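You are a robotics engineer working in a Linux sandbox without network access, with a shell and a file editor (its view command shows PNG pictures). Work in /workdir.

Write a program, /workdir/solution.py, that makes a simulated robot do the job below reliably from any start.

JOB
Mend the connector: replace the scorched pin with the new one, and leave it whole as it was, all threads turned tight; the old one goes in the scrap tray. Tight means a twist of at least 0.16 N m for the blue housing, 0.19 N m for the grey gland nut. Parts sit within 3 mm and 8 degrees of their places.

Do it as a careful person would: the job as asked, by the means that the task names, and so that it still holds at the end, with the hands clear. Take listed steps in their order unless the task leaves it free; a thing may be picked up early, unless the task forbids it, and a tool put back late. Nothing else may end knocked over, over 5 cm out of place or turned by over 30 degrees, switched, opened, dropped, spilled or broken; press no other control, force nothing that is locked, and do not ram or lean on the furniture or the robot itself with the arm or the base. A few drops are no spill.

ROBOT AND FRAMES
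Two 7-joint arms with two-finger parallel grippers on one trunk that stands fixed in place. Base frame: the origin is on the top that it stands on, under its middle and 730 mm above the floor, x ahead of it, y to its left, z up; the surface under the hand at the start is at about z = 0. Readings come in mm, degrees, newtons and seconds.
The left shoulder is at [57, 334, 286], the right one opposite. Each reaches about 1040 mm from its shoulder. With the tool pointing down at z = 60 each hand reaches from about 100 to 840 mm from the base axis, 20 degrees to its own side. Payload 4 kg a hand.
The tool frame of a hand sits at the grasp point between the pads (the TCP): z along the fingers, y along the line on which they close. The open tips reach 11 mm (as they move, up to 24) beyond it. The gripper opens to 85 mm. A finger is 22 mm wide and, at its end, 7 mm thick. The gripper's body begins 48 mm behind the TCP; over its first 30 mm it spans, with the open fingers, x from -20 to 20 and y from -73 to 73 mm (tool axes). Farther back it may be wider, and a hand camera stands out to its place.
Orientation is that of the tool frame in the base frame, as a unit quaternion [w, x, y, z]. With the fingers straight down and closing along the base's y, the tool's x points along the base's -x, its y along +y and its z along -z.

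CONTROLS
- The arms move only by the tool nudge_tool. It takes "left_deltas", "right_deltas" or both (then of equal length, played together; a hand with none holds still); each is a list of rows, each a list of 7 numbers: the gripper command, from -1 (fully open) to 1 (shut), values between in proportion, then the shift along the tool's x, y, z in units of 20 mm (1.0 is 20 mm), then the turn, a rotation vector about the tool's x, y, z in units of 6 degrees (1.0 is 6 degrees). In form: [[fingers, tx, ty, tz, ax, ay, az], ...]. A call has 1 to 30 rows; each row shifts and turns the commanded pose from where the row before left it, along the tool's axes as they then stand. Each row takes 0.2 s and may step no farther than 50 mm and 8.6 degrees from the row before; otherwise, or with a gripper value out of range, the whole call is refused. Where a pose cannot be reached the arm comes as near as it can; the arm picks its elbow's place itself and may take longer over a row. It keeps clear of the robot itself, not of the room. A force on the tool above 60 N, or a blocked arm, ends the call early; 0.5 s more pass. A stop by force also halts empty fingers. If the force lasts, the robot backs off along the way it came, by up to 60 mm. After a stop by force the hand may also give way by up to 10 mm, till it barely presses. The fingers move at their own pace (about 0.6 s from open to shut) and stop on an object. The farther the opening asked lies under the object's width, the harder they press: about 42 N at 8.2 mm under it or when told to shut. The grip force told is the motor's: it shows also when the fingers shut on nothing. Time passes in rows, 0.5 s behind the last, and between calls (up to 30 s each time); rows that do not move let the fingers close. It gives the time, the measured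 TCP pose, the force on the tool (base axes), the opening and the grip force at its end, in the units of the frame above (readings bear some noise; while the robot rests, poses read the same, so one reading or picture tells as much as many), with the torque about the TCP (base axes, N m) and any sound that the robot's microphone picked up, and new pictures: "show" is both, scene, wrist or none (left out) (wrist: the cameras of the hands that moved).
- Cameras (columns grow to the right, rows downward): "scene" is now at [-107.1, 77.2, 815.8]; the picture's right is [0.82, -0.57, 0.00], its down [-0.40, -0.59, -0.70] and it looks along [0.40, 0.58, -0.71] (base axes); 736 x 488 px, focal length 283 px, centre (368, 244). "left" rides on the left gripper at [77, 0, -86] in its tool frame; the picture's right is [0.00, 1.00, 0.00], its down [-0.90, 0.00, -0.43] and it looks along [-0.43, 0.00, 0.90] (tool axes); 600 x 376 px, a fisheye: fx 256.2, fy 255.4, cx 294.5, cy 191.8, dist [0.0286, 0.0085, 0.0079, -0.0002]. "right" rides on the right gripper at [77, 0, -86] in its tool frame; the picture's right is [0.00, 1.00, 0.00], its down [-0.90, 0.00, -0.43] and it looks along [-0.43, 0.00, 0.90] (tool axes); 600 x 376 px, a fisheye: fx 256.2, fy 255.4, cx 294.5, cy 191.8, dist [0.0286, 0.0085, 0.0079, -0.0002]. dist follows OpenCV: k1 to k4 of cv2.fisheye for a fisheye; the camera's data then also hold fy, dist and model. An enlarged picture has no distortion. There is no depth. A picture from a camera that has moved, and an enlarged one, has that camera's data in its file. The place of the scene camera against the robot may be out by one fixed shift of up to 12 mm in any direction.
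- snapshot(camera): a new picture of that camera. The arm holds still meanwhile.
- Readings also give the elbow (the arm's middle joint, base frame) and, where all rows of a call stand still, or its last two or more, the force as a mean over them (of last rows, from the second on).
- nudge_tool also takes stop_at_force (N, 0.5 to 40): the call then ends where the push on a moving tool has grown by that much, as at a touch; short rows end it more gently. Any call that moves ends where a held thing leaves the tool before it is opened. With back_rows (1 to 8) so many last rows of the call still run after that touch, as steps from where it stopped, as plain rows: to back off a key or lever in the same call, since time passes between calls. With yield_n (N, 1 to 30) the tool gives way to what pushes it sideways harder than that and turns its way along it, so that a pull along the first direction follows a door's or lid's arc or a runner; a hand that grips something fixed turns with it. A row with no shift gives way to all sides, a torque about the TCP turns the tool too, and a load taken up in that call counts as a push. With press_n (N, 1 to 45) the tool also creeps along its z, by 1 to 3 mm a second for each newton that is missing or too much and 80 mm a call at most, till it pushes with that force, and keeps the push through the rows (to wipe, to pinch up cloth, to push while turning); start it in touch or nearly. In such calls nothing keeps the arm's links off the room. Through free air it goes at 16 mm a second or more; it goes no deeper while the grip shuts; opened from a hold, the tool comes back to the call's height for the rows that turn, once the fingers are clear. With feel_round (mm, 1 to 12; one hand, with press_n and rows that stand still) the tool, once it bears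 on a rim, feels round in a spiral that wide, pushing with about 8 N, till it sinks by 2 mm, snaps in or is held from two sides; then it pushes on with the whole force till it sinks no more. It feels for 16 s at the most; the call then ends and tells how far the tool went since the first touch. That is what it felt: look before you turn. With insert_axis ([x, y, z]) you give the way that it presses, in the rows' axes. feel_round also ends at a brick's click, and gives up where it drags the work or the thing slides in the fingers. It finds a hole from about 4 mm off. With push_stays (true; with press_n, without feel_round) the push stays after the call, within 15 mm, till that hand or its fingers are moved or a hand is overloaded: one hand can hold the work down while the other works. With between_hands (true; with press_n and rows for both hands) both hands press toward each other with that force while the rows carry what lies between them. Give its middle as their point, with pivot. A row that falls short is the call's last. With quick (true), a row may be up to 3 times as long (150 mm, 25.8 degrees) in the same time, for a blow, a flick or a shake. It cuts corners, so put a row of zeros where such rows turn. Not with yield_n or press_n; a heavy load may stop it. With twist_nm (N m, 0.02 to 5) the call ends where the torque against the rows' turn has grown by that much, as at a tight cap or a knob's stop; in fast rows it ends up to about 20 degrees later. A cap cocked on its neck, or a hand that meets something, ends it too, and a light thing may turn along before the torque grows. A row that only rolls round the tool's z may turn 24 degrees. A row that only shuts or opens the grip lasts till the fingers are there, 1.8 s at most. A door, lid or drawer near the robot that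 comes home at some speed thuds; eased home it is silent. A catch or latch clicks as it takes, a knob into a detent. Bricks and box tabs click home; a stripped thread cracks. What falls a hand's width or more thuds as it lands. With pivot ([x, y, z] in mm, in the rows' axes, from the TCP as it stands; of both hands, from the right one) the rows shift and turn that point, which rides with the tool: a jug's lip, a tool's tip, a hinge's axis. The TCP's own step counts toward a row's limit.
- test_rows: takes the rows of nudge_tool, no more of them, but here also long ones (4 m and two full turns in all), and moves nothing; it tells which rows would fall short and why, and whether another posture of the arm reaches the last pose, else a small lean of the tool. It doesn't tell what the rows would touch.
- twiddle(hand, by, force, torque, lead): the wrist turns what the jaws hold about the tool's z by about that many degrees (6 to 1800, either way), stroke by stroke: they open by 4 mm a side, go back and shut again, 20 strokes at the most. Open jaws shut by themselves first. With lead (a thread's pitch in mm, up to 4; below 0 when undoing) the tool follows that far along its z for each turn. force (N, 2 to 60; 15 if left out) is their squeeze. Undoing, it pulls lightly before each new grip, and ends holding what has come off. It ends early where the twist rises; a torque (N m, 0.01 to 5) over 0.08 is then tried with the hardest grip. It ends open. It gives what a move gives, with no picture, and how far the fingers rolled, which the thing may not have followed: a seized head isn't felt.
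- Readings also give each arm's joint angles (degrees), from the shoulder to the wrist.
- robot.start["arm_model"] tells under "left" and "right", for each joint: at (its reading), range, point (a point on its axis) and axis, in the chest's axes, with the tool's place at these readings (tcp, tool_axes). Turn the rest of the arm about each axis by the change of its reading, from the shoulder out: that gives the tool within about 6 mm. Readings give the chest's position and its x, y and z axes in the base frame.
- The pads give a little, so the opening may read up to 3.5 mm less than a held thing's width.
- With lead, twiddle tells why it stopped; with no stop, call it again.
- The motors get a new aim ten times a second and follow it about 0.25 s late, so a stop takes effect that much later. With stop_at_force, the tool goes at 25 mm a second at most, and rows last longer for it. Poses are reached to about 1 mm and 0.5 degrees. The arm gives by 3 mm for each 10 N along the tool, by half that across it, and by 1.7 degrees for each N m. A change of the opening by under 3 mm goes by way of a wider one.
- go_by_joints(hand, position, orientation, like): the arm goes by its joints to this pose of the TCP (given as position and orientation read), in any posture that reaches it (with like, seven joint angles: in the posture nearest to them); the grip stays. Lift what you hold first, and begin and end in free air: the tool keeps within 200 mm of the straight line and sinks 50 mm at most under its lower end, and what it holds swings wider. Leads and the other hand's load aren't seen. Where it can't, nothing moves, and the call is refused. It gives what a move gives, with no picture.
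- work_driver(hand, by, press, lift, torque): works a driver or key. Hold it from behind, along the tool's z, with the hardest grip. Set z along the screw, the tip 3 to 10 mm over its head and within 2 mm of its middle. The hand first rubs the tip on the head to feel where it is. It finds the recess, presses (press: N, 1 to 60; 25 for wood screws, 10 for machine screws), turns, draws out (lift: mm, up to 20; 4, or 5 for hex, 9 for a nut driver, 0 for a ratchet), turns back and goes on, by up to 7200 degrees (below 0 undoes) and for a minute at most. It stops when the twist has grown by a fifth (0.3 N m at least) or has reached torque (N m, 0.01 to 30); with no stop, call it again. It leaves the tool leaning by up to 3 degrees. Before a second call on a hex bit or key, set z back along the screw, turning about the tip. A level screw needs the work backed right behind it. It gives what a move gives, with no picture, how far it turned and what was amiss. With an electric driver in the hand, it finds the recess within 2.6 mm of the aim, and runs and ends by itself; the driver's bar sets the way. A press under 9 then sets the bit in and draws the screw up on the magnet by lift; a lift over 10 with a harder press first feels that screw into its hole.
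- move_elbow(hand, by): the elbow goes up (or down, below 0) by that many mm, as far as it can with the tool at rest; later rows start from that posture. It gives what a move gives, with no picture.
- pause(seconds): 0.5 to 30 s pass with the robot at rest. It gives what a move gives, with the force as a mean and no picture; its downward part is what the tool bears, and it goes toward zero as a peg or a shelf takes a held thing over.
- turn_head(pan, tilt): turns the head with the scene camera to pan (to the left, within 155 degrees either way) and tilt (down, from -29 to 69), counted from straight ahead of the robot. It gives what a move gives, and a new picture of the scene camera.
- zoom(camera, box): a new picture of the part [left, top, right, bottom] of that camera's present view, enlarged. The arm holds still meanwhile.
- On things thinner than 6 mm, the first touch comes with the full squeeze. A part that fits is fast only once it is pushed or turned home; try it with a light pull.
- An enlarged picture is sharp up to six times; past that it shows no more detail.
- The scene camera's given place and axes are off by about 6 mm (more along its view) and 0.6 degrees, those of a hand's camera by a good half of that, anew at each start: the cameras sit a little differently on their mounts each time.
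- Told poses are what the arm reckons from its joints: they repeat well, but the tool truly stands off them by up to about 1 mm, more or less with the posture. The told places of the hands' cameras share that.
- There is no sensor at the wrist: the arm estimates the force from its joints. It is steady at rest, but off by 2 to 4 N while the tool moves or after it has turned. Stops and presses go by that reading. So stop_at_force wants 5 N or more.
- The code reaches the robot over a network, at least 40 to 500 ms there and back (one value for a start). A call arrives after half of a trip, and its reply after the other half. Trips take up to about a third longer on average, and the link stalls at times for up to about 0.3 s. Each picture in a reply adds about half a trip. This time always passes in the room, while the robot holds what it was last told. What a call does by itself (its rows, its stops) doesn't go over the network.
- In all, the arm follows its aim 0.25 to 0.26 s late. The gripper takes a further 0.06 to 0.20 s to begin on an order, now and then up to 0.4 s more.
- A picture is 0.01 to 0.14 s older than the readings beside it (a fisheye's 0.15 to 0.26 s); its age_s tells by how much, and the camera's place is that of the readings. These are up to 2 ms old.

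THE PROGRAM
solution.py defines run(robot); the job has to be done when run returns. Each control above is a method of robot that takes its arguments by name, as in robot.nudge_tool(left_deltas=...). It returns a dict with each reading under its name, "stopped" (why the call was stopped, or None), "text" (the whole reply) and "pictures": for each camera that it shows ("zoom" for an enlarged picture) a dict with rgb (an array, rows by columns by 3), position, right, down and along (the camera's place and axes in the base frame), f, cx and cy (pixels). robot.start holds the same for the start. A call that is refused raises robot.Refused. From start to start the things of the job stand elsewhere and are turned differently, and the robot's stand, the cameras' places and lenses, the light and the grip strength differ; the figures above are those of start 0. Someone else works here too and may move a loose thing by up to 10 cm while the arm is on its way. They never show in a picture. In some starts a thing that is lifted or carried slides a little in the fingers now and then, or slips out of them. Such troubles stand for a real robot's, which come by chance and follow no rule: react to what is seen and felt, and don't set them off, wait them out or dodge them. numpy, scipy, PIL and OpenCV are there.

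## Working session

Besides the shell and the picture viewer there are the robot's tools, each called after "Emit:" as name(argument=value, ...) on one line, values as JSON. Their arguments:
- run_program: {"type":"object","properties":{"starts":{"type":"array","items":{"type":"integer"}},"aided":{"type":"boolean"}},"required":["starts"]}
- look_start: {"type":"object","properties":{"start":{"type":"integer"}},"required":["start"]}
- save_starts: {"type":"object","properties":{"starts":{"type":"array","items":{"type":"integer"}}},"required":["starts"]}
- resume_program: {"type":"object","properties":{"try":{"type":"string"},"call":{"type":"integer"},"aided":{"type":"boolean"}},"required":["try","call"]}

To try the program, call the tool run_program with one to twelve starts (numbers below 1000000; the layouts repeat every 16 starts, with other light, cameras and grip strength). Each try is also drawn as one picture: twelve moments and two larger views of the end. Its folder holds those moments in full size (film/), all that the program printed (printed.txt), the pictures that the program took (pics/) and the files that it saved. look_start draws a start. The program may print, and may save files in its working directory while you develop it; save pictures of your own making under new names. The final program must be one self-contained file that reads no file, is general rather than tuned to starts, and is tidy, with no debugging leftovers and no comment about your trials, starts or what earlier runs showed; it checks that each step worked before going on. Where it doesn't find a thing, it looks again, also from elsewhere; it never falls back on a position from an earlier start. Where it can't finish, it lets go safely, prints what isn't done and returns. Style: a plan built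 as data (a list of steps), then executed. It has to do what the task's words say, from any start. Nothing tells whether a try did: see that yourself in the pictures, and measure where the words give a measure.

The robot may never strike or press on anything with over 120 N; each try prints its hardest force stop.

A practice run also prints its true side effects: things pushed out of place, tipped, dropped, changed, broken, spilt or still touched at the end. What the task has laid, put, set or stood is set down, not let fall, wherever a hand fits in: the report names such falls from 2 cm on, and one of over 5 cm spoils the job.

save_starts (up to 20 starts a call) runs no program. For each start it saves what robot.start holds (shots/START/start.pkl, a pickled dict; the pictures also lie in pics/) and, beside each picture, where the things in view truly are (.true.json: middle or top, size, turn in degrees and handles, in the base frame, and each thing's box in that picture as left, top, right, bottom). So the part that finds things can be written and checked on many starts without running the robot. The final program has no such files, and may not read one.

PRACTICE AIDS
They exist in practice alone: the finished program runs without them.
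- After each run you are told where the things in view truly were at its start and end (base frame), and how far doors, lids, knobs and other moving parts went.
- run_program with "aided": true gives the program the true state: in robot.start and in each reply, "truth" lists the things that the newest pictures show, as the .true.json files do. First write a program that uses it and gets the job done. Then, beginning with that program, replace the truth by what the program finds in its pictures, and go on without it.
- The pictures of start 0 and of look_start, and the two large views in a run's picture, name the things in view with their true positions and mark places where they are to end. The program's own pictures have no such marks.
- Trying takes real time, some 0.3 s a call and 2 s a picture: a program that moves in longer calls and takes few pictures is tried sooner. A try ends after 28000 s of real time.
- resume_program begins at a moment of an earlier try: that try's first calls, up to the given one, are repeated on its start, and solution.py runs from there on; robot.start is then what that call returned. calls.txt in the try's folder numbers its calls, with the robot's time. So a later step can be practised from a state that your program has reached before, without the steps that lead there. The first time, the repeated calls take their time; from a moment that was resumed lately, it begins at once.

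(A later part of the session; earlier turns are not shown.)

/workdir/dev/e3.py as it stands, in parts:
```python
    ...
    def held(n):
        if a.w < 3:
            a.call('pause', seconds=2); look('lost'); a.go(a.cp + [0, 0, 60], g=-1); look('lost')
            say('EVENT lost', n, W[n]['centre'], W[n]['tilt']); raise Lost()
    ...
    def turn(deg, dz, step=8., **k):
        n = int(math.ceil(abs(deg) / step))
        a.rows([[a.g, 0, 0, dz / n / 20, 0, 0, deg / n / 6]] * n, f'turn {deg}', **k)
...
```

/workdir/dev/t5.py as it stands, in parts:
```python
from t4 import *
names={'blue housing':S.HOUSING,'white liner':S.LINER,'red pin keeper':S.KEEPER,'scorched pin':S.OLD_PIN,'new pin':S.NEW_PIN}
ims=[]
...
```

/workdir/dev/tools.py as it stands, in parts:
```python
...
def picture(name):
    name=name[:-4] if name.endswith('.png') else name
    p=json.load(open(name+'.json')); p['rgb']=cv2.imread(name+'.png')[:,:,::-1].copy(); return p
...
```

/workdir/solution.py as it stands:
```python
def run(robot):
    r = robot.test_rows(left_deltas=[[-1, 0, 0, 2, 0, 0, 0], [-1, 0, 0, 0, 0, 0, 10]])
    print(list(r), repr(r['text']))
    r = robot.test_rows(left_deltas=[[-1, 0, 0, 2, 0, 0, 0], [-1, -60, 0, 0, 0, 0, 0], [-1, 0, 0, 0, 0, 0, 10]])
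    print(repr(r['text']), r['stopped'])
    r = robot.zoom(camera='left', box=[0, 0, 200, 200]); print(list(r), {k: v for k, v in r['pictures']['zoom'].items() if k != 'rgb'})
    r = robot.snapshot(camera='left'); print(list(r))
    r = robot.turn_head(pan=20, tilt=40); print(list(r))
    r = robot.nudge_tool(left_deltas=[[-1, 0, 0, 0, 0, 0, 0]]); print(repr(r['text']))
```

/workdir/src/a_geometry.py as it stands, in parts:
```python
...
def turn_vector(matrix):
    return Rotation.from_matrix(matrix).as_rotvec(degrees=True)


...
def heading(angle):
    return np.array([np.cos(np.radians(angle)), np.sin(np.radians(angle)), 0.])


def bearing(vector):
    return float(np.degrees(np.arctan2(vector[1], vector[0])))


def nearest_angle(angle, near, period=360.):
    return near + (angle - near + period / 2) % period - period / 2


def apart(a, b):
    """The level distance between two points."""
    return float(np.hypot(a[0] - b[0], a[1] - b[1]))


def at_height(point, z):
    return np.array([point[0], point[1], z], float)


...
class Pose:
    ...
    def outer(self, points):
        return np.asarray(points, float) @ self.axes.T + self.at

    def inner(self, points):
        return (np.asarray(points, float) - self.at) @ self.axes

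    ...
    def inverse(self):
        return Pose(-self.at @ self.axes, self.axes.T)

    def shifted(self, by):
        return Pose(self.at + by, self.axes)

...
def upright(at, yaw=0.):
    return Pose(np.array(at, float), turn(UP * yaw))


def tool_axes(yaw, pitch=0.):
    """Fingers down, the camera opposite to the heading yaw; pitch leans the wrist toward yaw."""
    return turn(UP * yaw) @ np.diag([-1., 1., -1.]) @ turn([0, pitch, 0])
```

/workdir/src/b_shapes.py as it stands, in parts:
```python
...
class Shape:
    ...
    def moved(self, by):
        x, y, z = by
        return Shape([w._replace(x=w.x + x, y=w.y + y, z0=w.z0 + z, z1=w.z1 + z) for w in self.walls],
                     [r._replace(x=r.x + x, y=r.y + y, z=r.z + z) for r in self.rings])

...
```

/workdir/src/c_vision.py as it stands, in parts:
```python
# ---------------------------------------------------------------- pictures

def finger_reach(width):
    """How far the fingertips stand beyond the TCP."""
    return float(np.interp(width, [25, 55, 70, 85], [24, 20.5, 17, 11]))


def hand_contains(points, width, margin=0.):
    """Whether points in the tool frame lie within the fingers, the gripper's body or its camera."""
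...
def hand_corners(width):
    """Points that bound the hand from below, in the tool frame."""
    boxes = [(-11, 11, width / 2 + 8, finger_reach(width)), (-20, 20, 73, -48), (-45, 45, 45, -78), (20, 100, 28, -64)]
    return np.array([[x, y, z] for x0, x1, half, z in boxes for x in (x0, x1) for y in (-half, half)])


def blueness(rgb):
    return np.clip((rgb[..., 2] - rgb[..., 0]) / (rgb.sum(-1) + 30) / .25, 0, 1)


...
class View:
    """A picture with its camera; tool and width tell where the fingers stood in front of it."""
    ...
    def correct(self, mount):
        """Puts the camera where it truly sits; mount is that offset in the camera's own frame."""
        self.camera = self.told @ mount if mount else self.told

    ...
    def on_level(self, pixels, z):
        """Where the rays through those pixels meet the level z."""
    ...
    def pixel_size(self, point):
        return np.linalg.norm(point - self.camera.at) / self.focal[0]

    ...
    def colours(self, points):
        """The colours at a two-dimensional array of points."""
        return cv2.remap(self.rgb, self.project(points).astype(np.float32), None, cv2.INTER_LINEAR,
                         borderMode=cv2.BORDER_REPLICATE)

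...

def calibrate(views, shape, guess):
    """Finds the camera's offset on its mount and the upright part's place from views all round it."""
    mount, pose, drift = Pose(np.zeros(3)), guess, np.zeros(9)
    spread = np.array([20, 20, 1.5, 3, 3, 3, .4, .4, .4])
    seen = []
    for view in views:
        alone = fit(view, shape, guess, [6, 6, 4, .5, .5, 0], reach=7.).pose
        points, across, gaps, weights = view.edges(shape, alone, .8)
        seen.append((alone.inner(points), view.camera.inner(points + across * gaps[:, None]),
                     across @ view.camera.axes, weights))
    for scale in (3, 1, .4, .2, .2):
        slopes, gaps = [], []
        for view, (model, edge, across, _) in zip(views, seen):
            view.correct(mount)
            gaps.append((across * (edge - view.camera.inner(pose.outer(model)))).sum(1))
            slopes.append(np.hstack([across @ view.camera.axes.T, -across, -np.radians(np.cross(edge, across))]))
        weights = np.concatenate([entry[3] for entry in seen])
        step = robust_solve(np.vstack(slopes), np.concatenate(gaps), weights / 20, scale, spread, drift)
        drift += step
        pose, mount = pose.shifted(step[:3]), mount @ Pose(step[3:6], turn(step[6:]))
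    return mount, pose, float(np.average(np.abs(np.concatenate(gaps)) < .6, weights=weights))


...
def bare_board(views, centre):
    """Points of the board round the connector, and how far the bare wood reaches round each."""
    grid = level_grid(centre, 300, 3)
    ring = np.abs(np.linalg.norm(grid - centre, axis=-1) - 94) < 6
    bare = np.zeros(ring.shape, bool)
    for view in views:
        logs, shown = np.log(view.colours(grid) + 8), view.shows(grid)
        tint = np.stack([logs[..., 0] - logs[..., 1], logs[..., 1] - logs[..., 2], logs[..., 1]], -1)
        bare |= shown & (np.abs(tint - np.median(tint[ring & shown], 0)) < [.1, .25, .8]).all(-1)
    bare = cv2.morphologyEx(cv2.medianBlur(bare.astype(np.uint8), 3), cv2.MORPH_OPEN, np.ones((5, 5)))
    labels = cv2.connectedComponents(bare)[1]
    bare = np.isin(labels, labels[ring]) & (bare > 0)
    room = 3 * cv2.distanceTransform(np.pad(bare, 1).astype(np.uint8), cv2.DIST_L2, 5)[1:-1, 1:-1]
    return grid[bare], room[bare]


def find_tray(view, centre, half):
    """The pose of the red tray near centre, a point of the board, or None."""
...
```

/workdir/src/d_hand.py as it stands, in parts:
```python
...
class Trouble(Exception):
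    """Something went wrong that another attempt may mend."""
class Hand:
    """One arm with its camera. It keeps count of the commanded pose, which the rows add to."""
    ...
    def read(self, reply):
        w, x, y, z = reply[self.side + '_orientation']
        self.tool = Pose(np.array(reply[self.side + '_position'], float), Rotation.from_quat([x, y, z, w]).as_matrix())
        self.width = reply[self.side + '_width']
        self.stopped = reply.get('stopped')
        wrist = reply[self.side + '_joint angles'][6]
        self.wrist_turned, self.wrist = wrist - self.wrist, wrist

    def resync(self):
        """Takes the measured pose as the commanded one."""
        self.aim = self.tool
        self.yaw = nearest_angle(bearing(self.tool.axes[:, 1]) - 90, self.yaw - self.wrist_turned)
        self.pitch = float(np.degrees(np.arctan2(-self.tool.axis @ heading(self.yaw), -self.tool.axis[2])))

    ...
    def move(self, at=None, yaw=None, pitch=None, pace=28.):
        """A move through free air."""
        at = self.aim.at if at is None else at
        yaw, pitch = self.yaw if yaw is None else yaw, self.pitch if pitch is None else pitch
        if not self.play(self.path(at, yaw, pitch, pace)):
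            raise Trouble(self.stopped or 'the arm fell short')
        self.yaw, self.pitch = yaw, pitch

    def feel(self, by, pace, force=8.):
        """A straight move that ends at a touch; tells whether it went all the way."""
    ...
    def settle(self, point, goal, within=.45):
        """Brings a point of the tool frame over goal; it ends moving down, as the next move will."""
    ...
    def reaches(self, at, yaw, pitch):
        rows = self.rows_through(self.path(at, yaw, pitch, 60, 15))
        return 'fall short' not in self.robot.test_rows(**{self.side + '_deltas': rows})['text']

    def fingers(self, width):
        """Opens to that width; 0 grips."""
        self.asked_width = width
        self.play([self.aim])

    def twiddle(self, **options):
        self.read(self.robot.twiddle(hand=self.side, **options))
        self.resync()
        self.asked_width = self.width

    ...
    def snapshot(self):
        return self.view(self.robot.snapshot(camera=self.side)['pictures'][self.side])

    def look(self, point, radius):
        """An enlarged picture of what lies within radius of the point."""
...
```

View /workdir/tmp/m1.png

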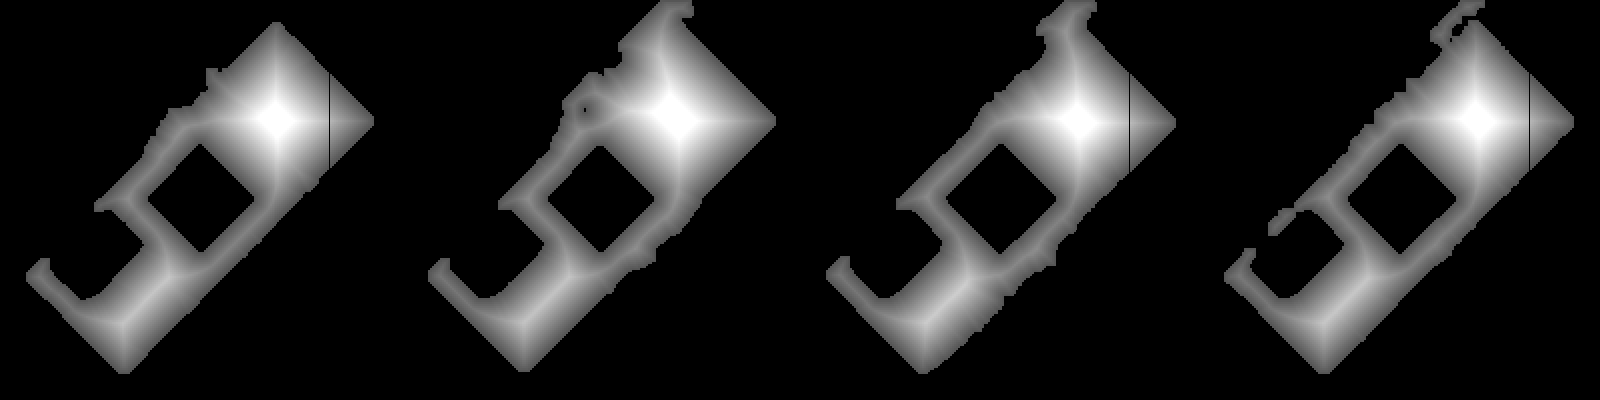

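```bash
cd /workdir && python3 - <<'E'
s=open('/workdir/src/c_vision.py').read()
s=s.replace("""    bare = np.zeros(ring.shape, bool)
    for view in views:""","""    votes, voters = np.zeros((2, *ring.shape), int)
    for view in views:""")
s=s.replace("""        bare |= shown & (np.abs(tint - np.median(tint[ring & shown], 0)) < [.1, .25, .8]).all(-1)
    bare = cv2.morphologyEx(cv2.medianBlur(bare.astype(np.uint8), 3), cv2.MORPH_OPEN, np.ones((5, 5)))
""","""        votes += shown & (np.abs(tint - np.median(tint[ring & shown], 0)) < [.1, .25, .8]).all(-1)
        voters += shown
    bare = ((votes > 0) & (2 * votes >= voters)).astype(np.uint8)
    bare = cv2.morphologyEx(cv2.medianBlur(bare, 3), cv2.MORPH_OPEN, np.ones((5, 5)))
""")
s=s.replace("""

def calibrate(""","""

def blue_housings(view, foot):
    \"\"\"Scores and poses of the things in a wide picture that look like the housing, its foot at that level.\"\"\"
    count, _, stats, middles = cv2.connectedComponentsWithStats((blueness(view.rgb) > .5).astype(np.uint8))
    found = []
    for label in range(1, count):
        point = view.on_level(middles[label], foot + 35)
        if 700 < stats[label, cv2.CC_STAT_AREA] * view.pixel_size(point) ** 2 < 9000 and np.hypot(*point[:2]) < 1100:
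            found += scan(view, HOUSING, upright(at_height(point, foot)), 30, max(2.5, view.pixel_size(point)))[:1]
    return found


def calibrate(""")
open('/workdir/src/c_vision.py','w').write(s)
E
cat > src/e_job.py <<'E'

# ---------------------------------------------------------------- the job

BOARD_LEVEL = 10.       # the board's top, as a first guess
LEAD, THREAD = 3., 6.   # the housing's thread: its pitch and its length
STROKE = 260.           # of the wrist when unscrewing
CLEARANCE = 15.         # between what travels and what it passes over
ATTEMPTS = 5


@dataclass
class Part:
    name: str
    shape: Shape
    grip: float         # the TCP's height over the foot when it is held
    width: float        # at the grip
    opening: float      # of the fingers round it
    seat: np.ndarray    # its foot in the connector, from the board under the connector's middle
    depth: float        # how far it rises from its seat before it is free
    pose: Pose = None   # where it was seen last
    held: Pose = None   # in the tool frame, while it is held
    seated: bool = True
    lost: bool = False

    @property
    def grid(self):
        return float(np.clip(self.shape.radius / 10, 1.2, 2.5))

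    @property
    def middle(self):
        return self.pose.outer(UP * self.shape.height / 2)


GOOD_PINS = ANY_PIN.moved(PIN_PLACES[1] + UP * 22) + ANY_PIN.moved(PIN_PLACES[2] + UP * 22)
BASE = SHROUD + GOOD_PINS + EMPTY_HOLE


class Job:
    def __init__(self, robot):
        self.robot, self.hand = robot, None
        self.housing = Part('housing', HOUSING, 52, 54.5, 72, UP * 56, 56 + THREAD)
        self.liner = Part('liner', LINER, 29, 41.7, 62, UP * 73, 22)
        self.keeper = Part('keeper', KEEPER, 43, 10, 24, UP * 68, 16)
        self.old_pin = Part('scorched pin', OLD_PIN, 72, 8.8, 22, PIN_PLACES[0] + UP * 22, 42)
        self.new_pin = Part('new pin', NEW_PIN, 72, 8.8, 22, PIN_PLACES[0] + UP * 22, 42, seated=False)
        self.parts = {part.name: part for part in (self.housing, self.liner, self.keeper, self.old_pin, self.new_pin)}
        self.base = self.tray = self.block = self.floor = None
        self.views = []

    # ------------------------------------------------------------ what stands where

    @property
    def board(self):
        return self.base.at[2]

    @property
    def load(self):
        return next((part for part in self.parts.values() if part.held), None)

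    def seat(self, part):
        return self.base @ Pose(part.seat)

    def set_base(self, base):
        """Moves the connector, as it is known, with all that sits in it."""
        for part in self.parts.values():
            if part.seated:
                part.pose = base @ (self.base.inverse() @ part.pose if part.pose else Pose(part.seat))
        self.base = base

    def solids(self, *but):
        """The shapes and poses of all known things, but for those parts."""
        fixed = [(PLATE + BASE, self.base), (TRAY, self.tray), (BLOCK, self.block)]
        loose = [(part.shape, self.hand.tool @ part.held if part.held else part.pose)
                 for part in self.parts.values() if not part.lost and not any(part is other for other in but)]
        return [(shape, pose) for shape, pose in fixed + loose if pose]

    def skin(self, *but):
        return np.vstack([pose.outer(shape.skin()) for shape, pose in self.solids(*but)])

    def room_for_hand(self, skin, at, yaw, pitch, width):
        """The margin, up to 12 mm, that the hand has there from those points."""
        points = Pose(at, tool_axes(yaw, pitch)).inner(skin)
        return next((margin for margin in (12, 8, 4, 1) if not hand_contains(points, width, margin).any()), 0)

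    def best_yaw(self, part, pose):
        """The hand's yaw for gripping the part in that pose: clear of the neighbours, with a free view."""
        easy = self.hand.easy_yaw
        if apart(pose.at, self.base.at) < 20 and part is not self.housing:
            yaw = nearest_angle(self.base.yaw + 180, easy, 360 if part.seat[0] else 120)
            return yaw if abs(yaw - easy) < 140 else nearest_angle(yaw, easy, 180)
        skin, at = self.skin(part), pose.at + UP * part.grip

        def merit(yaw):
            eye = (Pose(at + UP * 30, tool_axes(yaw)) @ self.hand.bracket).at
            sight = pose.at + np.linspace(.15, .8, 12)[:, None] * (eye - pose.at)
            hidden = np.linalg.norm(skin[:, None] - sight, axis=-1).min() < part.shape.radius
            return self.room_for_hand(skin, at, yaw, 0, part.opening) - 3 * hidden - abs(yaw - easy) / 90

        return max(easy + np.arange(-120, 121, 15), key=merit)

    def free_spot(self, part):
        """A bare place on the board to stand the part on: roomy for the housing, else near by."""
        points, room = self.floor
        gaps = np.min([np.linalg.norm((points - pose.at)[:, :2], axis=1) - shape.radius
                       for shape, pose in self.solids(part)[1:]], axis=0)
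        fits = ((np.linalg.norm((points - self.block.at)[:, :2], axis=1) > 130) & (room > part.shape.radius + 8)
                & (np.linalg.norm((points - self.base.at)[:, :2], axis=1) > 100))
        if not fits.any():
            raise Trouble('there is no room on the board')
        cramped = np.maximum((95 if part is self.housing else 40) - room, 0) + np.maximum(part.shape.radius + 40 - gaps, 0)
        cost = np.linalg.norm(points - self.base.at, axis=1) + 5 * cramped + 1e6 * ~fits
        return upright(points[cost.argmin()])

    # ------------------------------------------------------------ moving about

    def hang(self, yaw, pitch):
        """How far the hand and its load reach below the TCP."""
        points = hand_corners(self.hand.asked_width if not self.load else self.load.width)
        if self.load:
            points = np.vstack([points, self.load.held.outer(self.load.shape.skin())])
        return -(points @ tool_axes(yaw, pitch).T)[:, 2].min()

    def safe_level(self, start, end, yaw, pitch):
        """The TCP's height that clears all things along the way."""
        skin = self.skin(self.load)
        way = start[:2] + np.linspace(0, 1, 12)[:, None] * (end - start)[:2]
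        near = np.linalg.norm(skin[:, None, :2] - way, axis=-1).min(1) < 60 + 2 * max(abs(pitch), abs(self.hand.pitch))
        top = skin[near, 2].max(initial=self.board + 35)
        return top + CLEARANCE + max(self.hang(yaw, pitch), self.hang(self.hand.yaw, self.hand.pitch))

    def fly_over(self, at, yaw, pitch=0.):
        """Goes up, across and down to that pose, or to the safe level over it."""
        hand = self.hand
        level = self.safe_level(hand.aim.at, at, yaw, pitch)
        pace = 18. if self.load else 28.
        if hand.aim.at[2] < level - 2:
            hand.move(at_height(hand.aim.at, level), pace=pace)
        hand.move(at_height(at, max(at[2], level)), yaw, pitch, pace)

    def lower(self, at, pace=5.):
        """Goes straight to a point close by, where nothing should be met."""
        if np.linalg.norm(at - self.hand.aim.at) > 1 and not self.hand.feel(at - self.hand.aim.at, pace, 10.):
            stopped = self.hand.stopped
            self.check_grip()
            self.hand.move(self.hand.aim.at + UP * 10)
            raise Trouble(f'something is in the way ({stopped})')

    def overview(self, point, yaw, height=250.):
        """Puts the camera over the point, with the point in the middle of its picture."""
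        camera = Pose(np.zeros(3), tool_axes(yaw, 12)) @ self.hand.bracket
        self.fly_over(point - camera.axis * height / -camera.axis[2] - camera.at, yaw, 12)

    # ------------------------------------------------------------ looking

    def measure(self, view, part, guesses, radius, spread):
        """The part's pose in the picture, within radius of one of the guesses, or None."""
        others = self.solids(part)
        ranked = sorted((entry for guess in guesses for entry in scan(view, part.shape, guess, radius, part.grid, others)),
                        key=lambda entry: -entry[0])
        fits = [fit(view, part.shape, pose, spread, 3., others) for score, pose in ranked[:3] if score > .25]
        best = max(fits, key=lambda found: found.quality, default=None)
        return best.pose if best and best.quality > .62 else None

    def remeasure(self, part, rise=.4):
        """Looks at the part where it is thought to be; tells whether it is there."""
        view = self.hand.look(part.middle, part.shape.radius + 28)
        if part.seated and part is not self.housing and not self.refit_base(view):
            return False
        spin = 3. * (part is self.keeper)
        pose = self.measure(view, part, [part.pose], 6, [3, 3, rise, 0, 0, spin])
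        if pose is None:
            return False
        if part.seated and part is self.housing:
            self.set_base(self.base.shifted(at_height(pose.at - self.base.at, 0)))
        part.pose = pose
        return True

    def refit_base(self, view):
        """Measures the open connector anew; tells whether it is still about where it was."""
        others = self.solids()[1:]
        found = fit(view, BASE, self.base, [1.5, 1.5, .1, 0, 0, 1.5], 2.5, others)
        if found.quality > .6:
            self.set_base(Pose(at_height(found.pose.at, self.board), found.pose.axes))
        return found.quality > .6

    def find_base(self):
        """Looks for the open connector round where it stood."""
        for yaw in self.hand.easy_yaw + np.array([0, 90, -90]):
            self.overview(self.base.at + UP * 56, yaw)
            shape = sum((part.shape.moved(part.seat) for part in self.parts.values() if part.seated), BASE)
            ranked = scan(self.hand.look(self.base.at + UP * 56, 140), shape, self.base, 120, 2.)
            if not ranked:
                continue
            view = self.hand.look(ranked[0][1].at + UP * 64, 45)
            fits = [fit(view, shape, upright(ranked[0][1].at, self.base.yaw + turned), [4, 4, .1, 0, 0, 5], 4.)
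                    for turned in range(-48, 49, 8)]
            best = max(fits, key=lambda found: found.quality)
            if best.quality > .6:
                self.set_base(Pose(at_height(best.pose.at, self.board), best.pose.axes))
                return
        raise Trouble('the connector is not to be seen')

    def rests(self, part):
        """The poses that a loose part may have come to, round where it was seen last."""
        spins = range(0, 120, 15) if part is self.keeper else [0]
        return [upright(at_height(part.pose.at, self.board), spin) for spin in spins]

    def search(self, part):
        """Looks for a part that is not where it was, from one side after another."""
        part.lost = True
        spins = range(0, 120, 15) if part is self.keeper else [0]
        for yaw in self.hand.easy_yaw + np.array([0, 110, -110]):
            self.overview(at_height(part.pose.at, self.board), yaw)
            pose = None
            if apart(part.pose.at, self.base.at) < 40 or part is self.new_pin:
                home = self.seat(part) if apart(part.pose.at, self.base.at) < 40 else self.block.shifted(2 * UP)
                guesses = [upright(home.at + UP * rise, self.base.yaw + spin)
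                           for rise in np.arange(0, part.depth + 1, 6) for spin in spins]
                pose = self.measure(self.hand.look(home.at + UP * 30, 60), part, guesses, 4, [2, 2, 4, 0, 0, 8 * (len(spins) > 1)])
            if pose is None:
                view = self.hand.look(at_height(part.pose.at, self.board), 150)
                pose = self.measure(view, part, self.rests(part), 135, [4, 4, 6, 0, 0, 8 * (len(spins) > 1)])
            if pose:
                part.pose, part.lost = pose, False
                part.seated = apart(pose.at, self.seat(part).at) < 8 and pose.at[2] > self.seat(part).at[2] - 8
                return
        raise Trouble(f'the {part.name} is not to be seen')

    def check_grip(self):
        part = self.load
        if part and self.hand.width < part.width - 4:
            part.pose, part.held, part.lost = self.hand.tool @ part.held, None, True
            self.robot.pause(seconds=1.5)
            raise Trouble(f'the {part.name} slipped out of the fingers')

    def check_hold(self, radius=0.):
        """Measures how the held part sits in the fingers; gives the picture."""
        self.check_grip()
        hand, part = self.hand, self.load
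        view = hand.look((hand.tool @ part.held).outer(UP * part.shape.height * .4), max(radius, part.shape.radius + 26))
        others, spread = self.solids(part), [3, .7, 4, .5, 4, 3. * (part is self.keeper)]
        for slides, leans in (([0], [0]), ([-3, 0, 3, 6, 9, 12], [-10, -5, 0, 5, 10])):
            guesses = [view.tool @ Pose(UP * slide, turn([0, lean, 0])) @ part.held for slide in slides for lean in leans]
            best = max((fit(view, part.shape, guess, spread, 3., others, view.tool.axes) for guess in guesses),
                       key=lambda found: found.quality)
            if best.quality > .75:
                break
        if best.quality > .55:
            part.held = view.tool.inverse() @ best.pose
        else:
            hand.fingers(0)
            self.check_grip()
        part.pose = view.tool @ part.held
        return view

    # ------------------------------------------------------------ handling

    def hover(self, part, yaw=None):
        """Brings the open hand over the part and measures the part from there."""
        hand = self.hand
        for _ in range(4):
            if part.lost:
                self.search(part)
            before, over = part.pose, part.shape.height + 12 + finger_reach(part.opening)
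            self.fly_over(before.at + UP * over, self.best_yaw(part, before) if yaw is None else yaw)
            if abs(hand.asked_width - part.opening) > 1:
                hand.fingers(part.opening)
            if self.remeasure(part):
                if apart(part.pose.at, before.at) < 5:
                    return
            elif part.seated and apart(before.at, self.seat(part).at) < 8:
                self.find_base()
                part.lost = apart(part.pose.at, before.at) < 4
            else:
                part.lost = True
        raise Trouble(f'the {part.name} cannot be measured')

    def grasp(self, part, yaw=None):
        hand = self.hand
        self.hover(part, yaw)
        at = part.pose.at + UP * part.grip
        hand.move(at_height(at, hand.aim.at[2]))
        self.lower(at)
        hand.settle(np.zeros(3), at, .6)
        hand.fingers(0)
        if abs(hand.width - part.width) > 3.5:
            hand.fingers(part.opening)
            hand.move(hand.aim.at + UP * 25)
            raise Trouble(f'the fingers did not close on the {part.name}')
        part.held = hand.tool.inverse() @ part.pose
        part.held.at[1] = 0.

    def unscrew(self):
        """Undoes the held housing stroke by stroke, until a light pull finds it free."""
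        hand, housing = self.hand, self.housing
        rise = LEAD * STROKE / 360
        risen = housing.pose.at[2] - self.seat(housing).at[2]
        for _ in range(7):
            if hand.yaw > hand.easy_yaw - STROKE / 2 + 5:
                hand.fingers(housing.opening - 4)
                hand.move(yaw=hand.easy_yaw - STROKE / 2)
                hand.settle(np.zeros(3), self.base.at, .6)
                hand.fingers(0)
            hand.move(hand.aim.at + UP * rise, hand.yaw + STROKE)
            risen, start = risen + rise, hand.aim.at
            if risen > THREAD - .5:
                housing.held = hand.tool.inverse() @ self.seat(housing).shifted(UP * min(risen, THREAD + .5))
                if hand.feel(UP * 8, .7, 7.):
                    return
                self.check_grip()
                hand.move(start - UP * max(risen - THREAD, 0), pace=2)
                risen = min(risen, THREAD)
        raise Trouble('the housing does not come off its thread')

    def take(self, part):
        """Gets the part into the hand and lifts it free."""
        hand = self.hand
        if part.lost:
            self.search(part)
        screwed = part is self.housing and part.seated
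        if not part.held:
            self.grasp(part, hand.easy_yaw - STROKE / 2 if screwed else None)
        if screwed:
            self.unscrew()
        free = self.seat(part).at[2] + part.depth if part.seated else self.board + 30 * (part is self.new_pin)
        rise = free + CLEARANCE - (hand.tool @ part.held).at[2]
        if rise > 1 and not hand.feel(UP * rise, 5., 12.):
            self.check_grip()
            raise Trouble(f'the {part.name} is caught')
        part.seated = False
        self.check_hold()

    def stance(self, part, foot, yaw):
        """The hand's place, yaw and pitch that hold the part upright with its foot there."""
        axis = part.held.axis
        pitch = float(np.degrees(np.arctan2(axis[0], -axis[2])))
        pitch *= abs(pitch) > .8
        if part is self.keeper and apart(foot, self.base.at) < 20:
            yaw += nearest_angle(self.base.yaw - bearing(tool_axes(yaw, pitch) @ part.held.axes[:, 0]), 0, 120)
        return foot - tool_axes(yaw, pitch) @ part.held.at, yaw, pitch

    def put(self, part, spot=None):
        """Sets the held part down on a spot of the board or, with none, into the connector."""
        hand = self.hand
        thread = UP * THREAD * (part is self.housing)
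        goal = spot or self.seat(part).shifted(thread)
        depth = 0. if spot else part.depth - thread[2]
        yaw = self.best_yaw(part, goal)
        self.fly_over(*self.stance(part, goal.at + UP * (depth + CLEARANCE), yaw))
        for nudge in ((0, 0, 0), (0, 0, 0), (1, 0, 0), (-1, 0, 0), (0, 1, 0), (0, -1, 0)):
            view = self.check_hold(42)
            if not spot:
                if not self.refit_base(view):
                    self.find_base()
                    raise Trouble('the connector was not where it had been')
                goal = self.seat(part).shifted(thread + nudge)
            at, yaw, pitch = self.stance(part, goal.at + UP * (depth + 4), yaw)
            hand.move(at_height(at, max(at[2], hand.aim.at[2])), yaw, pitch, 8)
            if hand.feel(at - hand.aim.at, 5., 10.):
                hand.settle(part.held.at, goal.at, 2. if spot else .45)
                hand.feel(-UP * (depth + 4 + 6), 2.5)
            self.check_hold()
            if part.pose.at[2] < goal.at[2] + 1.8:
                break
            hand.move(self.stance(part, at_height(part.pose.at, goal.at[2] + depth + 10), yaw)[0], pace=6)
            if spot:
                self.floor[1][np.linalg.norm(self.floor[0] - spot.at, axis=1) < 50] = 0
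                raise Trouble('the place on the board is taken')
        else:
            raise Trouble(f'the {part.name} does not go in')
        part.pose = upright(part.pose.at, part.pose.yaw)
        self.let_go()
        part.seated = not spot
        if not self.remeasure(part, 2.) or part.pose.at[2] > goal.at[2] + 2:
            part.lost = True
            raise Trouble(f'the {part.name} does not sit where it was put')

    def let_go(self):
        hand, part = self.hand, self.load
        hand.fingers(part.opening)
        part.held = None
        hand.move(hand.aim.at - hand.aim.axis * (part.shape.height + 12 + finger_reach(part.opening) - part.grip), pace=12)

    # ------------------------------------------------------------ the steps

    def find_connector(self):
        """Finds the connector from afar, then goes round it to calibrate the hand's camera on it."""
        foot = BOARD_LEVEL + self.housing.seat[2]
        sightings = [] if self.hand else [View(picture) for picture in self.robot.start['pictures'].values()]
        pans = [0, 50, -50, 100, -100]
        while True:
            found = max((entry for view in sightings for entry in blue_housings(view, foot)),
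                        key=lambda entry: entry[0], default=(0, None))
            if found[0] > .33:
                break
            if not pans:
                raise Trouble('the connector is not to be seen')
            sightings = [View(self.robot.turn_head(pan=pans.pop(0), tilt=45)['pictures']['scene'])]
        guess = found[1]
        hand = self.hand = self.hand or Hand(self.robot, 'left' if guess.at[1] > 0 else 'right')
        hand.fingers(85)
        hand.move(at_height(guess.at, max(hand.aim.at[2], foot + 240)), pitch=0)
        hand.easy_yaw = hand.yaw + hand.wrist
        hand.move(guess.at + UP * 200, hand.easy_yaw + 135)
        ranked = scan(hand.snapshot(), HOUSING, guess, 140, 2.5)
        if not ranked or ranked[0][0] < .35:
            raise Trouble('the connector is not where it seemed to be')
        guess, close, self.views = ranked[0][1], [], []
        for turned, pitch in ((135, 0), (45, 0), (45, 22), (-45, 22), (-45, 0), (-135, 0)):
            yaw = hand.easy_yaw + turned
            hand.move(guess.at + UP * 125 + heading(yaw) * pitch * .8, yaw, pitch)
            close.append(hand.look(guess.at + UP * 55, 55))
            if not pitch:
                self.views.append(hand.snapshot())
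        hand.mount, pose, quality = calibrate(close, HOUSING, guess)
        if quality < .7:
            hand.mount = None
            raise Trouble('the views of the connector do not agree')
        for view in self.views:
            view.correct(hand.mount)
        self.set_base(upright(pose.at - self.housing.seat, hand.easy_yaw + 180))

    def survey(self):
        """Finds the tray, the new pin and the bare part of the board."""
        hand, views = self.hand, self.views
        if not views:
            for turned in (-135, -45, 45, 135):
                self.fly_over(self.base.at + UP * 230, hand.easy_yaw + turned)
                views.append(hand.snapshot())
        self.views = []
        self.floor = bare_board(views, self.base.at)
        trays = [(apart(tray.at, view.camera.at), tray) for view in views for tray in [find_tray(view, self.base.at, 320)] if tray]
        if not trays:
            raise Trouble('the scrap tray is not to be seen')
        self.tray = min(trays, key=lambda entry: entry[0])[1]
        stocked, others = NEW_PIN + BLOCK.moved(-2 * UP), [(HOUSING, self.housing.pose)]
        guesses = [pose for view in views for _, pose in scan(view, stocked, upright(self.base.at + 2 * UP), 240, 1.3, others)[:6]]

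        def agreement(pose):
            scores = sorted(entry[0] for view in views for entry in scan(view, stocked, pose, 1.3, 1.3, others))
            return sum(scores[-3:])

        for guess in sorted(guesses, key=agreement, reverse=True):
            if np.linalg.norm(self.floor[0] - guess.at, axis=1).min() > 20:
                continue
            self.block, self.new_pin.pose = guess.shifted(-2 * UP), guess
            self.fly_over(guess.at + UP * 150, hand.easy_yaw)
            if self.remeasure(self.new_pin):
                self.block = self.new_pin.pose.shifted(-2 * UP)
                return
        self.block = self.new_pin.pose = None
        raise Trouble('the new pin is not to be seen')

    def park(self, name):
        part = self.parts[name]
        if part.lost:
            self.search(part)
        if part.held or part.seated or apart(part.pose.at, self.base.at) < 95:
            self.take(part)
            self.put(part, self.free_spot(part))

    def tell_pins(self):
        """Finds how the pins stand, and which of them is the scorched one."""
        self.fly_over(self.base.at + UP * 135, self.hand.easy_yaw)
        self.hand.fingers(self.liner.opening)
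        view = self.hand.look(self.base.at + UP * 75, 42)
        shape = SHROUD + GOOD_PINS + ANY_PIN.moved(self.old_pin.seat) + KEEPER.moved(self.keeper.seat)
        best = max((fit(view, shape, upright(self.base.at, yaw), [2, 2, .1, 0, 0, 6]) for yaw in range(0, 120, 8)),
                   key=lambda found: found.quality)
        if best.quality < .6:
            self.find_base()
            raise Trouble('the pins are not to be seen')
        cap = np.array([2.7 * heading(angle) + UP * 84 for angle in range(0, 360, 30)])
        shine = [np.median(view.colours(best.pose.outer(place + cap)[None])[0, :, :2].sum(-1)) for place in PIN_PLACES]
        if min(shine) > .65 * np.median(shine):
            self.hand.easy_yaw += 25
            raise Trouble('no pin looks scorched')
        self.set_base(upright(at_height(best.pose.at, self.board), best.pose.yaw + 120 * int(np.argmin(shine))))

    def look_at_tray(self):
        for turned in (0, 90, -90):
            yaw = self.hand.easy_yaw + turned
            self.fly_over(self.tray.at - heading(yaw) * (15 - 35 * bool(self.load)) * -1 * 0 + heading(yaw) * 10 + UP * 170, yaw)
            tray = find_tray(self.hand.snapshot(), self.tray.at, 200)
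            if tray:
                self.tray = tray
                return
        raise Trouble('the scrap tray is not to be seen')

    def laying_stance(self, pin):
        """A reachable pose of the hand that holds the pin as flat as may be, just over the tray's floor."""
        hand, skin = self.hand, self.skin(pin)
        lying = float(np.degrees(np.arctan2(pin.held.axis[0], -pin.held.axis[2])))
        for pitch in np.clip(nearest_angle(lying + 90, 20, 180), -30, [62, 52, 42, 25, 0]):
            stances = []
            for yaw in hand.easy_yaw + np.arange(-150, 151, 15):
                axes = tool_axes(yaw, pitch)
                at = self.tray.at + UP * (TRAY_FLOOR + 1 + self.hang(yaw, pitch))
                at -= at_height(axes @ pin.held.outer(UP * 34), 0)
                if self.room_for_hand(skin[skin[:, 2] > self.board + TRAY.height + 1], at, yaw, pitch, pin.opening) >= 12:
                    stances.append((at, yaw, pitch))
            for at, yaw, _ in sorted(stances, key=lambda stance: abs(stance[1] - hand.yaw)):
                if hand.reaches(at, yaw, pitch) and hand.reaches(at + UP * 90, yaw, pitch):
                    return at, yaw, pitch
        raise Trouble('the scrap tray is out of reach')

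    def scrap(self, name):
        """Lays the pin down in the tray, the hand leaning so that it does not fall over."""
        hand, pin = self.hand, self.parts[name]
        if not pin.seated and not pin.held and self.lies_in_tray(pin):
            return
        self.take(pin)
        self.look_at_tray()
        self.check_hold()
        at, yaw, pitch = self.laying_stance(pin)
        self.fly_over(at + UP * 60, yaw, pitch)
        self.check_grip()
        hand.feel(at - UP * 3 - hand.aim.at, 5.)
        self.check_grip()
        if hand.tool.at[2] > at[2] + 8:
            hand.move(hand.aim.at + UP * 30)
            raise Trouble('something is in the way over the tray')
        pin.pose = hand.tool @ pin.held
        hand.fingers(pin.opening)
        pin.held = None
        hand.move(hand.aim.at - hand.aim.axis * 20 + UP * 10, pace=10)
        if not self.lies_in_tray(pin):
            raise Trouble('the scorched pin is not in the tray')

    def lies_in_tray(self, pin):
        self.look_at_tray()
        view = self.hand.look(self.tray.at, 75)
        guesses = [upright(self.tray.at + UP * (TRAY_FLOOR + 5), yaw) @ Pose(np.array([-31., 0, 0]), turn([0, 90, 0]))
                   for yaw in range(0, 360, 8)]
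        ranked = sorted((entry for guess in guesses for entry in scan(view, pin.shape, guess, 40, 2.)), key=lambda entry: -entry[0])
        pin.lost = True
        if ranked and ranked[0][0] > .45:
            pin.pose, pin.lost = ranked[0][1], False
        return not pin.lost and (np.abs(self.tray.inner(pin.middle)[:2]) < TRAY_SIZE / 2 - 5).all()

    def install(self, name):
        part = self.parts[name]
        if part.lost:
            self.search(part)
        thread = THREAD * (part is self.housing)
        if part.held or not part.seated or part.pose.at[2] > self.seat(part).at[2] + thread + 2:
            self.take(part)
            self.put(part)

    def twist_tight(self, height, opening, by, torque, lead):
        """Turns what is at that height over the housing's foot till the twist is reached."""
        hand, housing = self.hand, self.housing
        for _ in range(3):
            self.hover(housing)
            at = housing.pose.at + UP * height
            hand.fingers(opening)
            hand.move(at_height(at, hand.aim.at[2]))
            self.lower(at)
            hand.settle(np.zeros(3), at, .6)
            hand.twiddle(by=by, force=30, torque=torque, lead=lead)
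            tight = 'torque' in (hand.stopped or '')
            hand.fingers(housing.opening)
            hand.move(housing.pose.at + UP * 116, pace=12)
            guesses = [self.seat(housing).shifted(UP * rise) for rise in (0, 3, 6)]
            pose = self.measure(hand.look(housing.middle, 55), housing, guesses, 4, [2, 2, 3, 0, 0, 0])
            housing.pose, housing.lost = pose or housing.pose, pose is None
            if tight and pose:
                return
        raise Trouble('the twist does not rise')

    def tighten_housing(self):
        housing = self.housing
        self.install(housing.name)
        self.twist_tight(housing.grip, housing.opening, 1080, .3, LEAD)
        if housing.pose.at[2] > self.seat(housing).at[2] + 1.5:
            self.take(housing)
            raise Trouble('the housing jammed before it was home')

    def tighten_nut(self):
        self.twist_tight(self.housing.shape.height + 6, 52, 360, .35, 2)

    def stand_clear(self):
        self.hand.move(at_height(self.hand.aim.at, self.board + 280))

    # ------------------------------------------------------------ after trouble

    def recover(self):
        """Takes note of a lost load, and lifts an empty hand out of the work."""
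        if not self.hand or not self.base:
            return
        hand = self.hand
        try:
            self.check_grip()
        except Trouble as trouble:
            print(f'  {trouble}')
        if not self.load:
            hand.resync()
            hand.feel(UP * max(self.safe_level(hand.aim.at, hand.aim.at, hand.yaw, hand.pitch) - hand.aim.at[2], 5), 5., 15.)

    def give_up(self):
        """Sets down what is held, and stands clear."""
        part = self.load
        if part and not part.seated and part.shape.radius > 10:
            try:
                self.put(part, self.free_spot(part))
            except (Trouble, self.robot.Refused):
                self.recover()
        if self.load:
            self.hand.feel(-UP * (self.hand.aim.at[2] - self.board), 4.)
            self.let_go()
        if self.base:
            self.stand_clear()


PLAN = [
    ('find the connector', Job.find_connector),
    ('find the tray, the new pin and room to work', Job.survey),
    ('unscrew the housing and set it aside', Job.park, 'housing'),
    ('set aside the liner with the cord clamp', Job.park, 'liner'),
    ('tell which pin is scorched', Job.tell_pins),
    ('set aside the pin keeper', Job.park, 'keeper'),
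    ('lay the scorched pin in the scrap tray', Job.scrap, 'scorched pin'),
    ('put in the new pin', Job.install, 'new pin'),
    ('put back the pin keeper', Job.install, 'keeper'),
    ('put back the liner with the cord clamp', Job.install, 'liner'),
    ('put back the housing', Job.install, 'housing'),
    ('screw the housing tight', Job.tighten_housing),
    ('screw the gland nut tight', Job.tighten_nut),
    ('stand clear', Job.stand_clear),
]


def carry_out(job, title, action, *arguments):
    """Does one step of the plan, trying again after trouble; tells whether it is done."""
    for attempt in range(ATTEMPTS):
        try:
            if attempt:
                job.recover()
            action(job, *arguments)
            return True
        except (Trouble, job.robot.Refused) as trouble:
            print(f'{title}: {trouble}')
    return False


def run(robot):
    job = Job(robot)
    for number, step in enumerate(PLAN):
        if not carry_out(job, *step):
            carry_out(job, 'let go', Job.give_up)
            print('Not done: ' + '; '.join(title for title, *_ in PLAN[number:-1]))
            return
    print('The connector is mended and the scorched pin lies in the scrap tray.')
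E
python3 - <<'E'
s=open('/workdir/src/e_job.py').read()
s=s.replace("self.tray.at - heading(yaw) * (15 - 35 * bool(self.load)) * -1 * 0 + heading(yaw) * 10 + UP * 170","self.tray.at + heading(yaw) * 40 + UP * 170")
open('/workdir/src/e_job.py','w').write(s)
E
cat > dev/wrap.py <<'E'


# ======== development wrapper (not part of the final program)
import time as _time, pickle as _pk, sys as _sys, traceback as _tb
_LOG = open('log.txt', 'a')
def _say(*a): print_(*a, file=_LOG, flush=True)
print_ = print
def print(*a): print_(*a); _say('PRINT', *a)
_T = {}; _N = [0]; _VIEWS = []
def _r(x, n=1): return np.round(np.asarray(x, float), n).tolist()
class _Spy:
    def __init__(s, robot): s._r = robot; s.start = robot.start; s.Refused = robot.Refused
    def __getattr__(s, name):
        def call(**k):
            caller = '<'.join(f.name for f in _tb.extract_stack()[-2:-8:-1] if f.name not in ('play', 'carry_out', 'run', '_run', 'wrapped'))
            if _HOOK: _HOOK(s._r, name, k, caller)
            r = getattr(s._r, name)(**k); _N[0] += 1
            for t in r.pop('truth', None) or []:
                n = t['name']
                if 'centre' in t and any(x in n for x in ('pin', 'housing', 'clamp', 'liner', 'shroud', 'tray', 'steel')):
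                    o = _T.get(n); _T[n] = t
                    if o and (np.abs(np.subtract(o['centre'], t['centre'])).max() > 1.5 or abs(o['tilt'] - t['tilt']) > 1 or abs(o['yaw'] - t['yaw']) > 3):
                        _say('      T', n, t['centre'], t['yaw'], t['tilt'], t['foot_top_z'])
            if 'left_position' in r:
                w, x, y, z = r['left_orientation']; R = Rotation.from_quat([x, y, z, w]).as_matrix(); yaw = bearing(R[:, 1]) - 90
                extra = [l for l in r['text'].split('\n') if not l.startswith(('clock', 'left_', 'right_', 'chest', 'head pan', 'left joints allow', 'right joints allow'))]
                _say(f"#{_N[0]} {caller[:44]} t={r['clock']:.0f} p={_r(r['left_position'])} yaw={yaw:.0f} pit={np.degrees(np.arctan2(-R[:, 2] @ heading(yaw), -R[2, 2])):.1f} f={_r(r['left_force'], 0)} w={r['left_width']} j7={r['left_joint angles'][6]:.0f}", ' | '.join(extra).split('; the commanded')[0][:200])
            else: _say(f'#{_N[0]} {caller[:44]} {name}', r['text'][:160] if name == 'test_rows' else '')
            return r
        return call
_HOOK = None
_NAMES = {id(v): k for k, v in list(globals().items()) if isinstance(v, Shape)}
_fit, _scan, _cal = fit, scan, calibrate
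_BEST = {}
def _flush():
    for k, (n, q, txt) in _BEST.items(): _say(f'      {k} x{n}', txt)
    _BEST.clear()
def _note(key, q, txt):
    n, q0, t0 = _BEST.get(key, (0, -1, ''))
    _BEST[key] = (n + 1, q, txt) if q > q0 else (n + 1, q0, t0)
def fit(view, shape, guess, *a, **k):
    f = _fit(view, shape, guess, *a, **k)
    h = view.tool.inverse() @ f.pose if view.tool else f.pose
    _note('fit ' + _NAMES.get(id(shape), 'mix'), f.quality, f'q={f.quality:.2f} at={_r(f.pose.at)} yaw={f.pose.yaw:.1f} lean={f.pose.lean:.1f} hand={_r(h.at)}')
    return f
def scan(view, shape, *a, **k):
    r = _scan(view, shape, *a, **k)
    if r: _note('scan ' + _NAMES.get(id(shape), 'mix'), r[0][0], f's={r[0][0]:.2f} at={_r(r[0][1].at)}')
    return r
def calibrate(*a):
    m, p, q = _cal(*a); _flush(); _say('   CAL', _r(m.at, 2), _r(turn_vector(m.axes), 2), _r(p.at, 2), round(q, 2)); return m, p, q
_say0 = _say
def _say(*a):
    if _BEST and not str(a[0]).startswith('      '): _flush()
    _say0(*a)
_run, _carry = run, carry_out
def carry_out(job, title, *a):
    global _JOB
    _JOB = job; _say('STEP', title); return _carry(job, title, *a)
def run(robot):
    for t in robot.start.get('truth', []) or []:
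        if 'centre' in t: _T[t['name']] = t
    try: _run(_Spy(robot))
    finally: _say('END')
E
cat > build.sh <<'E'
#!/bin/bash
cd /workdir; cat src/*.py "$@" > solution.py; python3 -m pyflakes solution.py 2>/dev/null | head; python3 -c "import solution"; rm -f log.txt; wc -l solution.py
E
./build.sh dev/wrap.py
```

```text
1297 solution.py
```

Emit:
run_program(starts=[1], aided=true)

```text
start 1: the program ran to its end; ended at 438 s after 271 calls; force stops 0; side effects: none; picture: runs/019_start1/film.png
truly, at the start (base frame, mm): new pin middle [354.0, 424.0, 43.0], turned -135.0 degrees; black cord clamp middle [400.0, 548.0, 119.0], turned -135.0 degrees; blue shroud middle [399.0, 548.0, 49.0], turned -135.0 degrees; blue housing middle [400.0, 548.0, 105.0], turned -135.0 degrees; grey gland nut middle [400.0, 548.0, 143.0], turned -135.0 degrees; scrap top [251.0, 470.0, 14.0], turned -135.0 degrees; steel holder middle [400.0, 548.0, 28.0], turned -135.0 degrees; repair work board middle [400.0, 548.0, 20.0], turned -135.0 degrees; scrap tray middle [251.0, 470.0, 21.0], turned -135.0 degrees; black skirt ring middle [509.0, 431.0, 14.0], turned -135.0 degrees; brass lamp shell middle [460.0, 382.0, 13.0], turned -135.0 degrees; blue switch module middle [417.0, 332.0, 13.0], turned -135.0 degrees; switch bar leaflet middle [513.0, -103.0, 133.0], turned -135.0 degrees; grey back box middle [346.0, 64.0, 13.0], turned -135.0 degrees; white outlet module middle [375.0, 290.0, 11.0], turned -135.0 degrees; black skirt ring middle [562.0, 378.0, 14.0], turned -135.0 degrees
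truly, at the end (base frame, mm): new pin middle [404.0, 560.0, 63.0], turned -106.0 degrees; blue pin middle [386.0, 545.0, 63.0], turned -141.0 degrees; green pin middle [408.0, 537.0, 63.0], turned -145.0 degrees; red pin keeper middle [400.0, 547.0, 92.0], turned -142.0 degrees; white liner middle [399.0, 546.0, 98.0], turned -107.0 degrees; black cord clamp middle [399.0, 546.0, 119.0], turned -107.0 degrees; blue shroud middle [399.0, 548.0, 49.0], turned -140.0 degrees; blue housing middle [400.0, 548.0, 105.0], turned 150.0 degrees; grey gland nut middle [400.0, 548.0, 143.0], turned 150.0 degrees; scorched pin middle [247.0, 471.0, 19.0], turned -104.0 degrees; scrap top [251.0, 470.0, 14.0], turned -135.0 degrees; steel holder middle [400.0, 548.0, 28.0], turned -140.0 degrees; repair work board middle [400.0, 548.0, 20.0], turned -135.0 degrees; black skirt ring middle [509.0, 431.0, 14.0], turned -135.0 degrees; scrap tray middle [251.0, 470.0, 21.0], turned -135.0 degrees; brass lamp shell middle [460.0, 382.0, 13.0], turned -135.0 degrees
The connector is mended and the scorched pin lies in the scrap tray.
```

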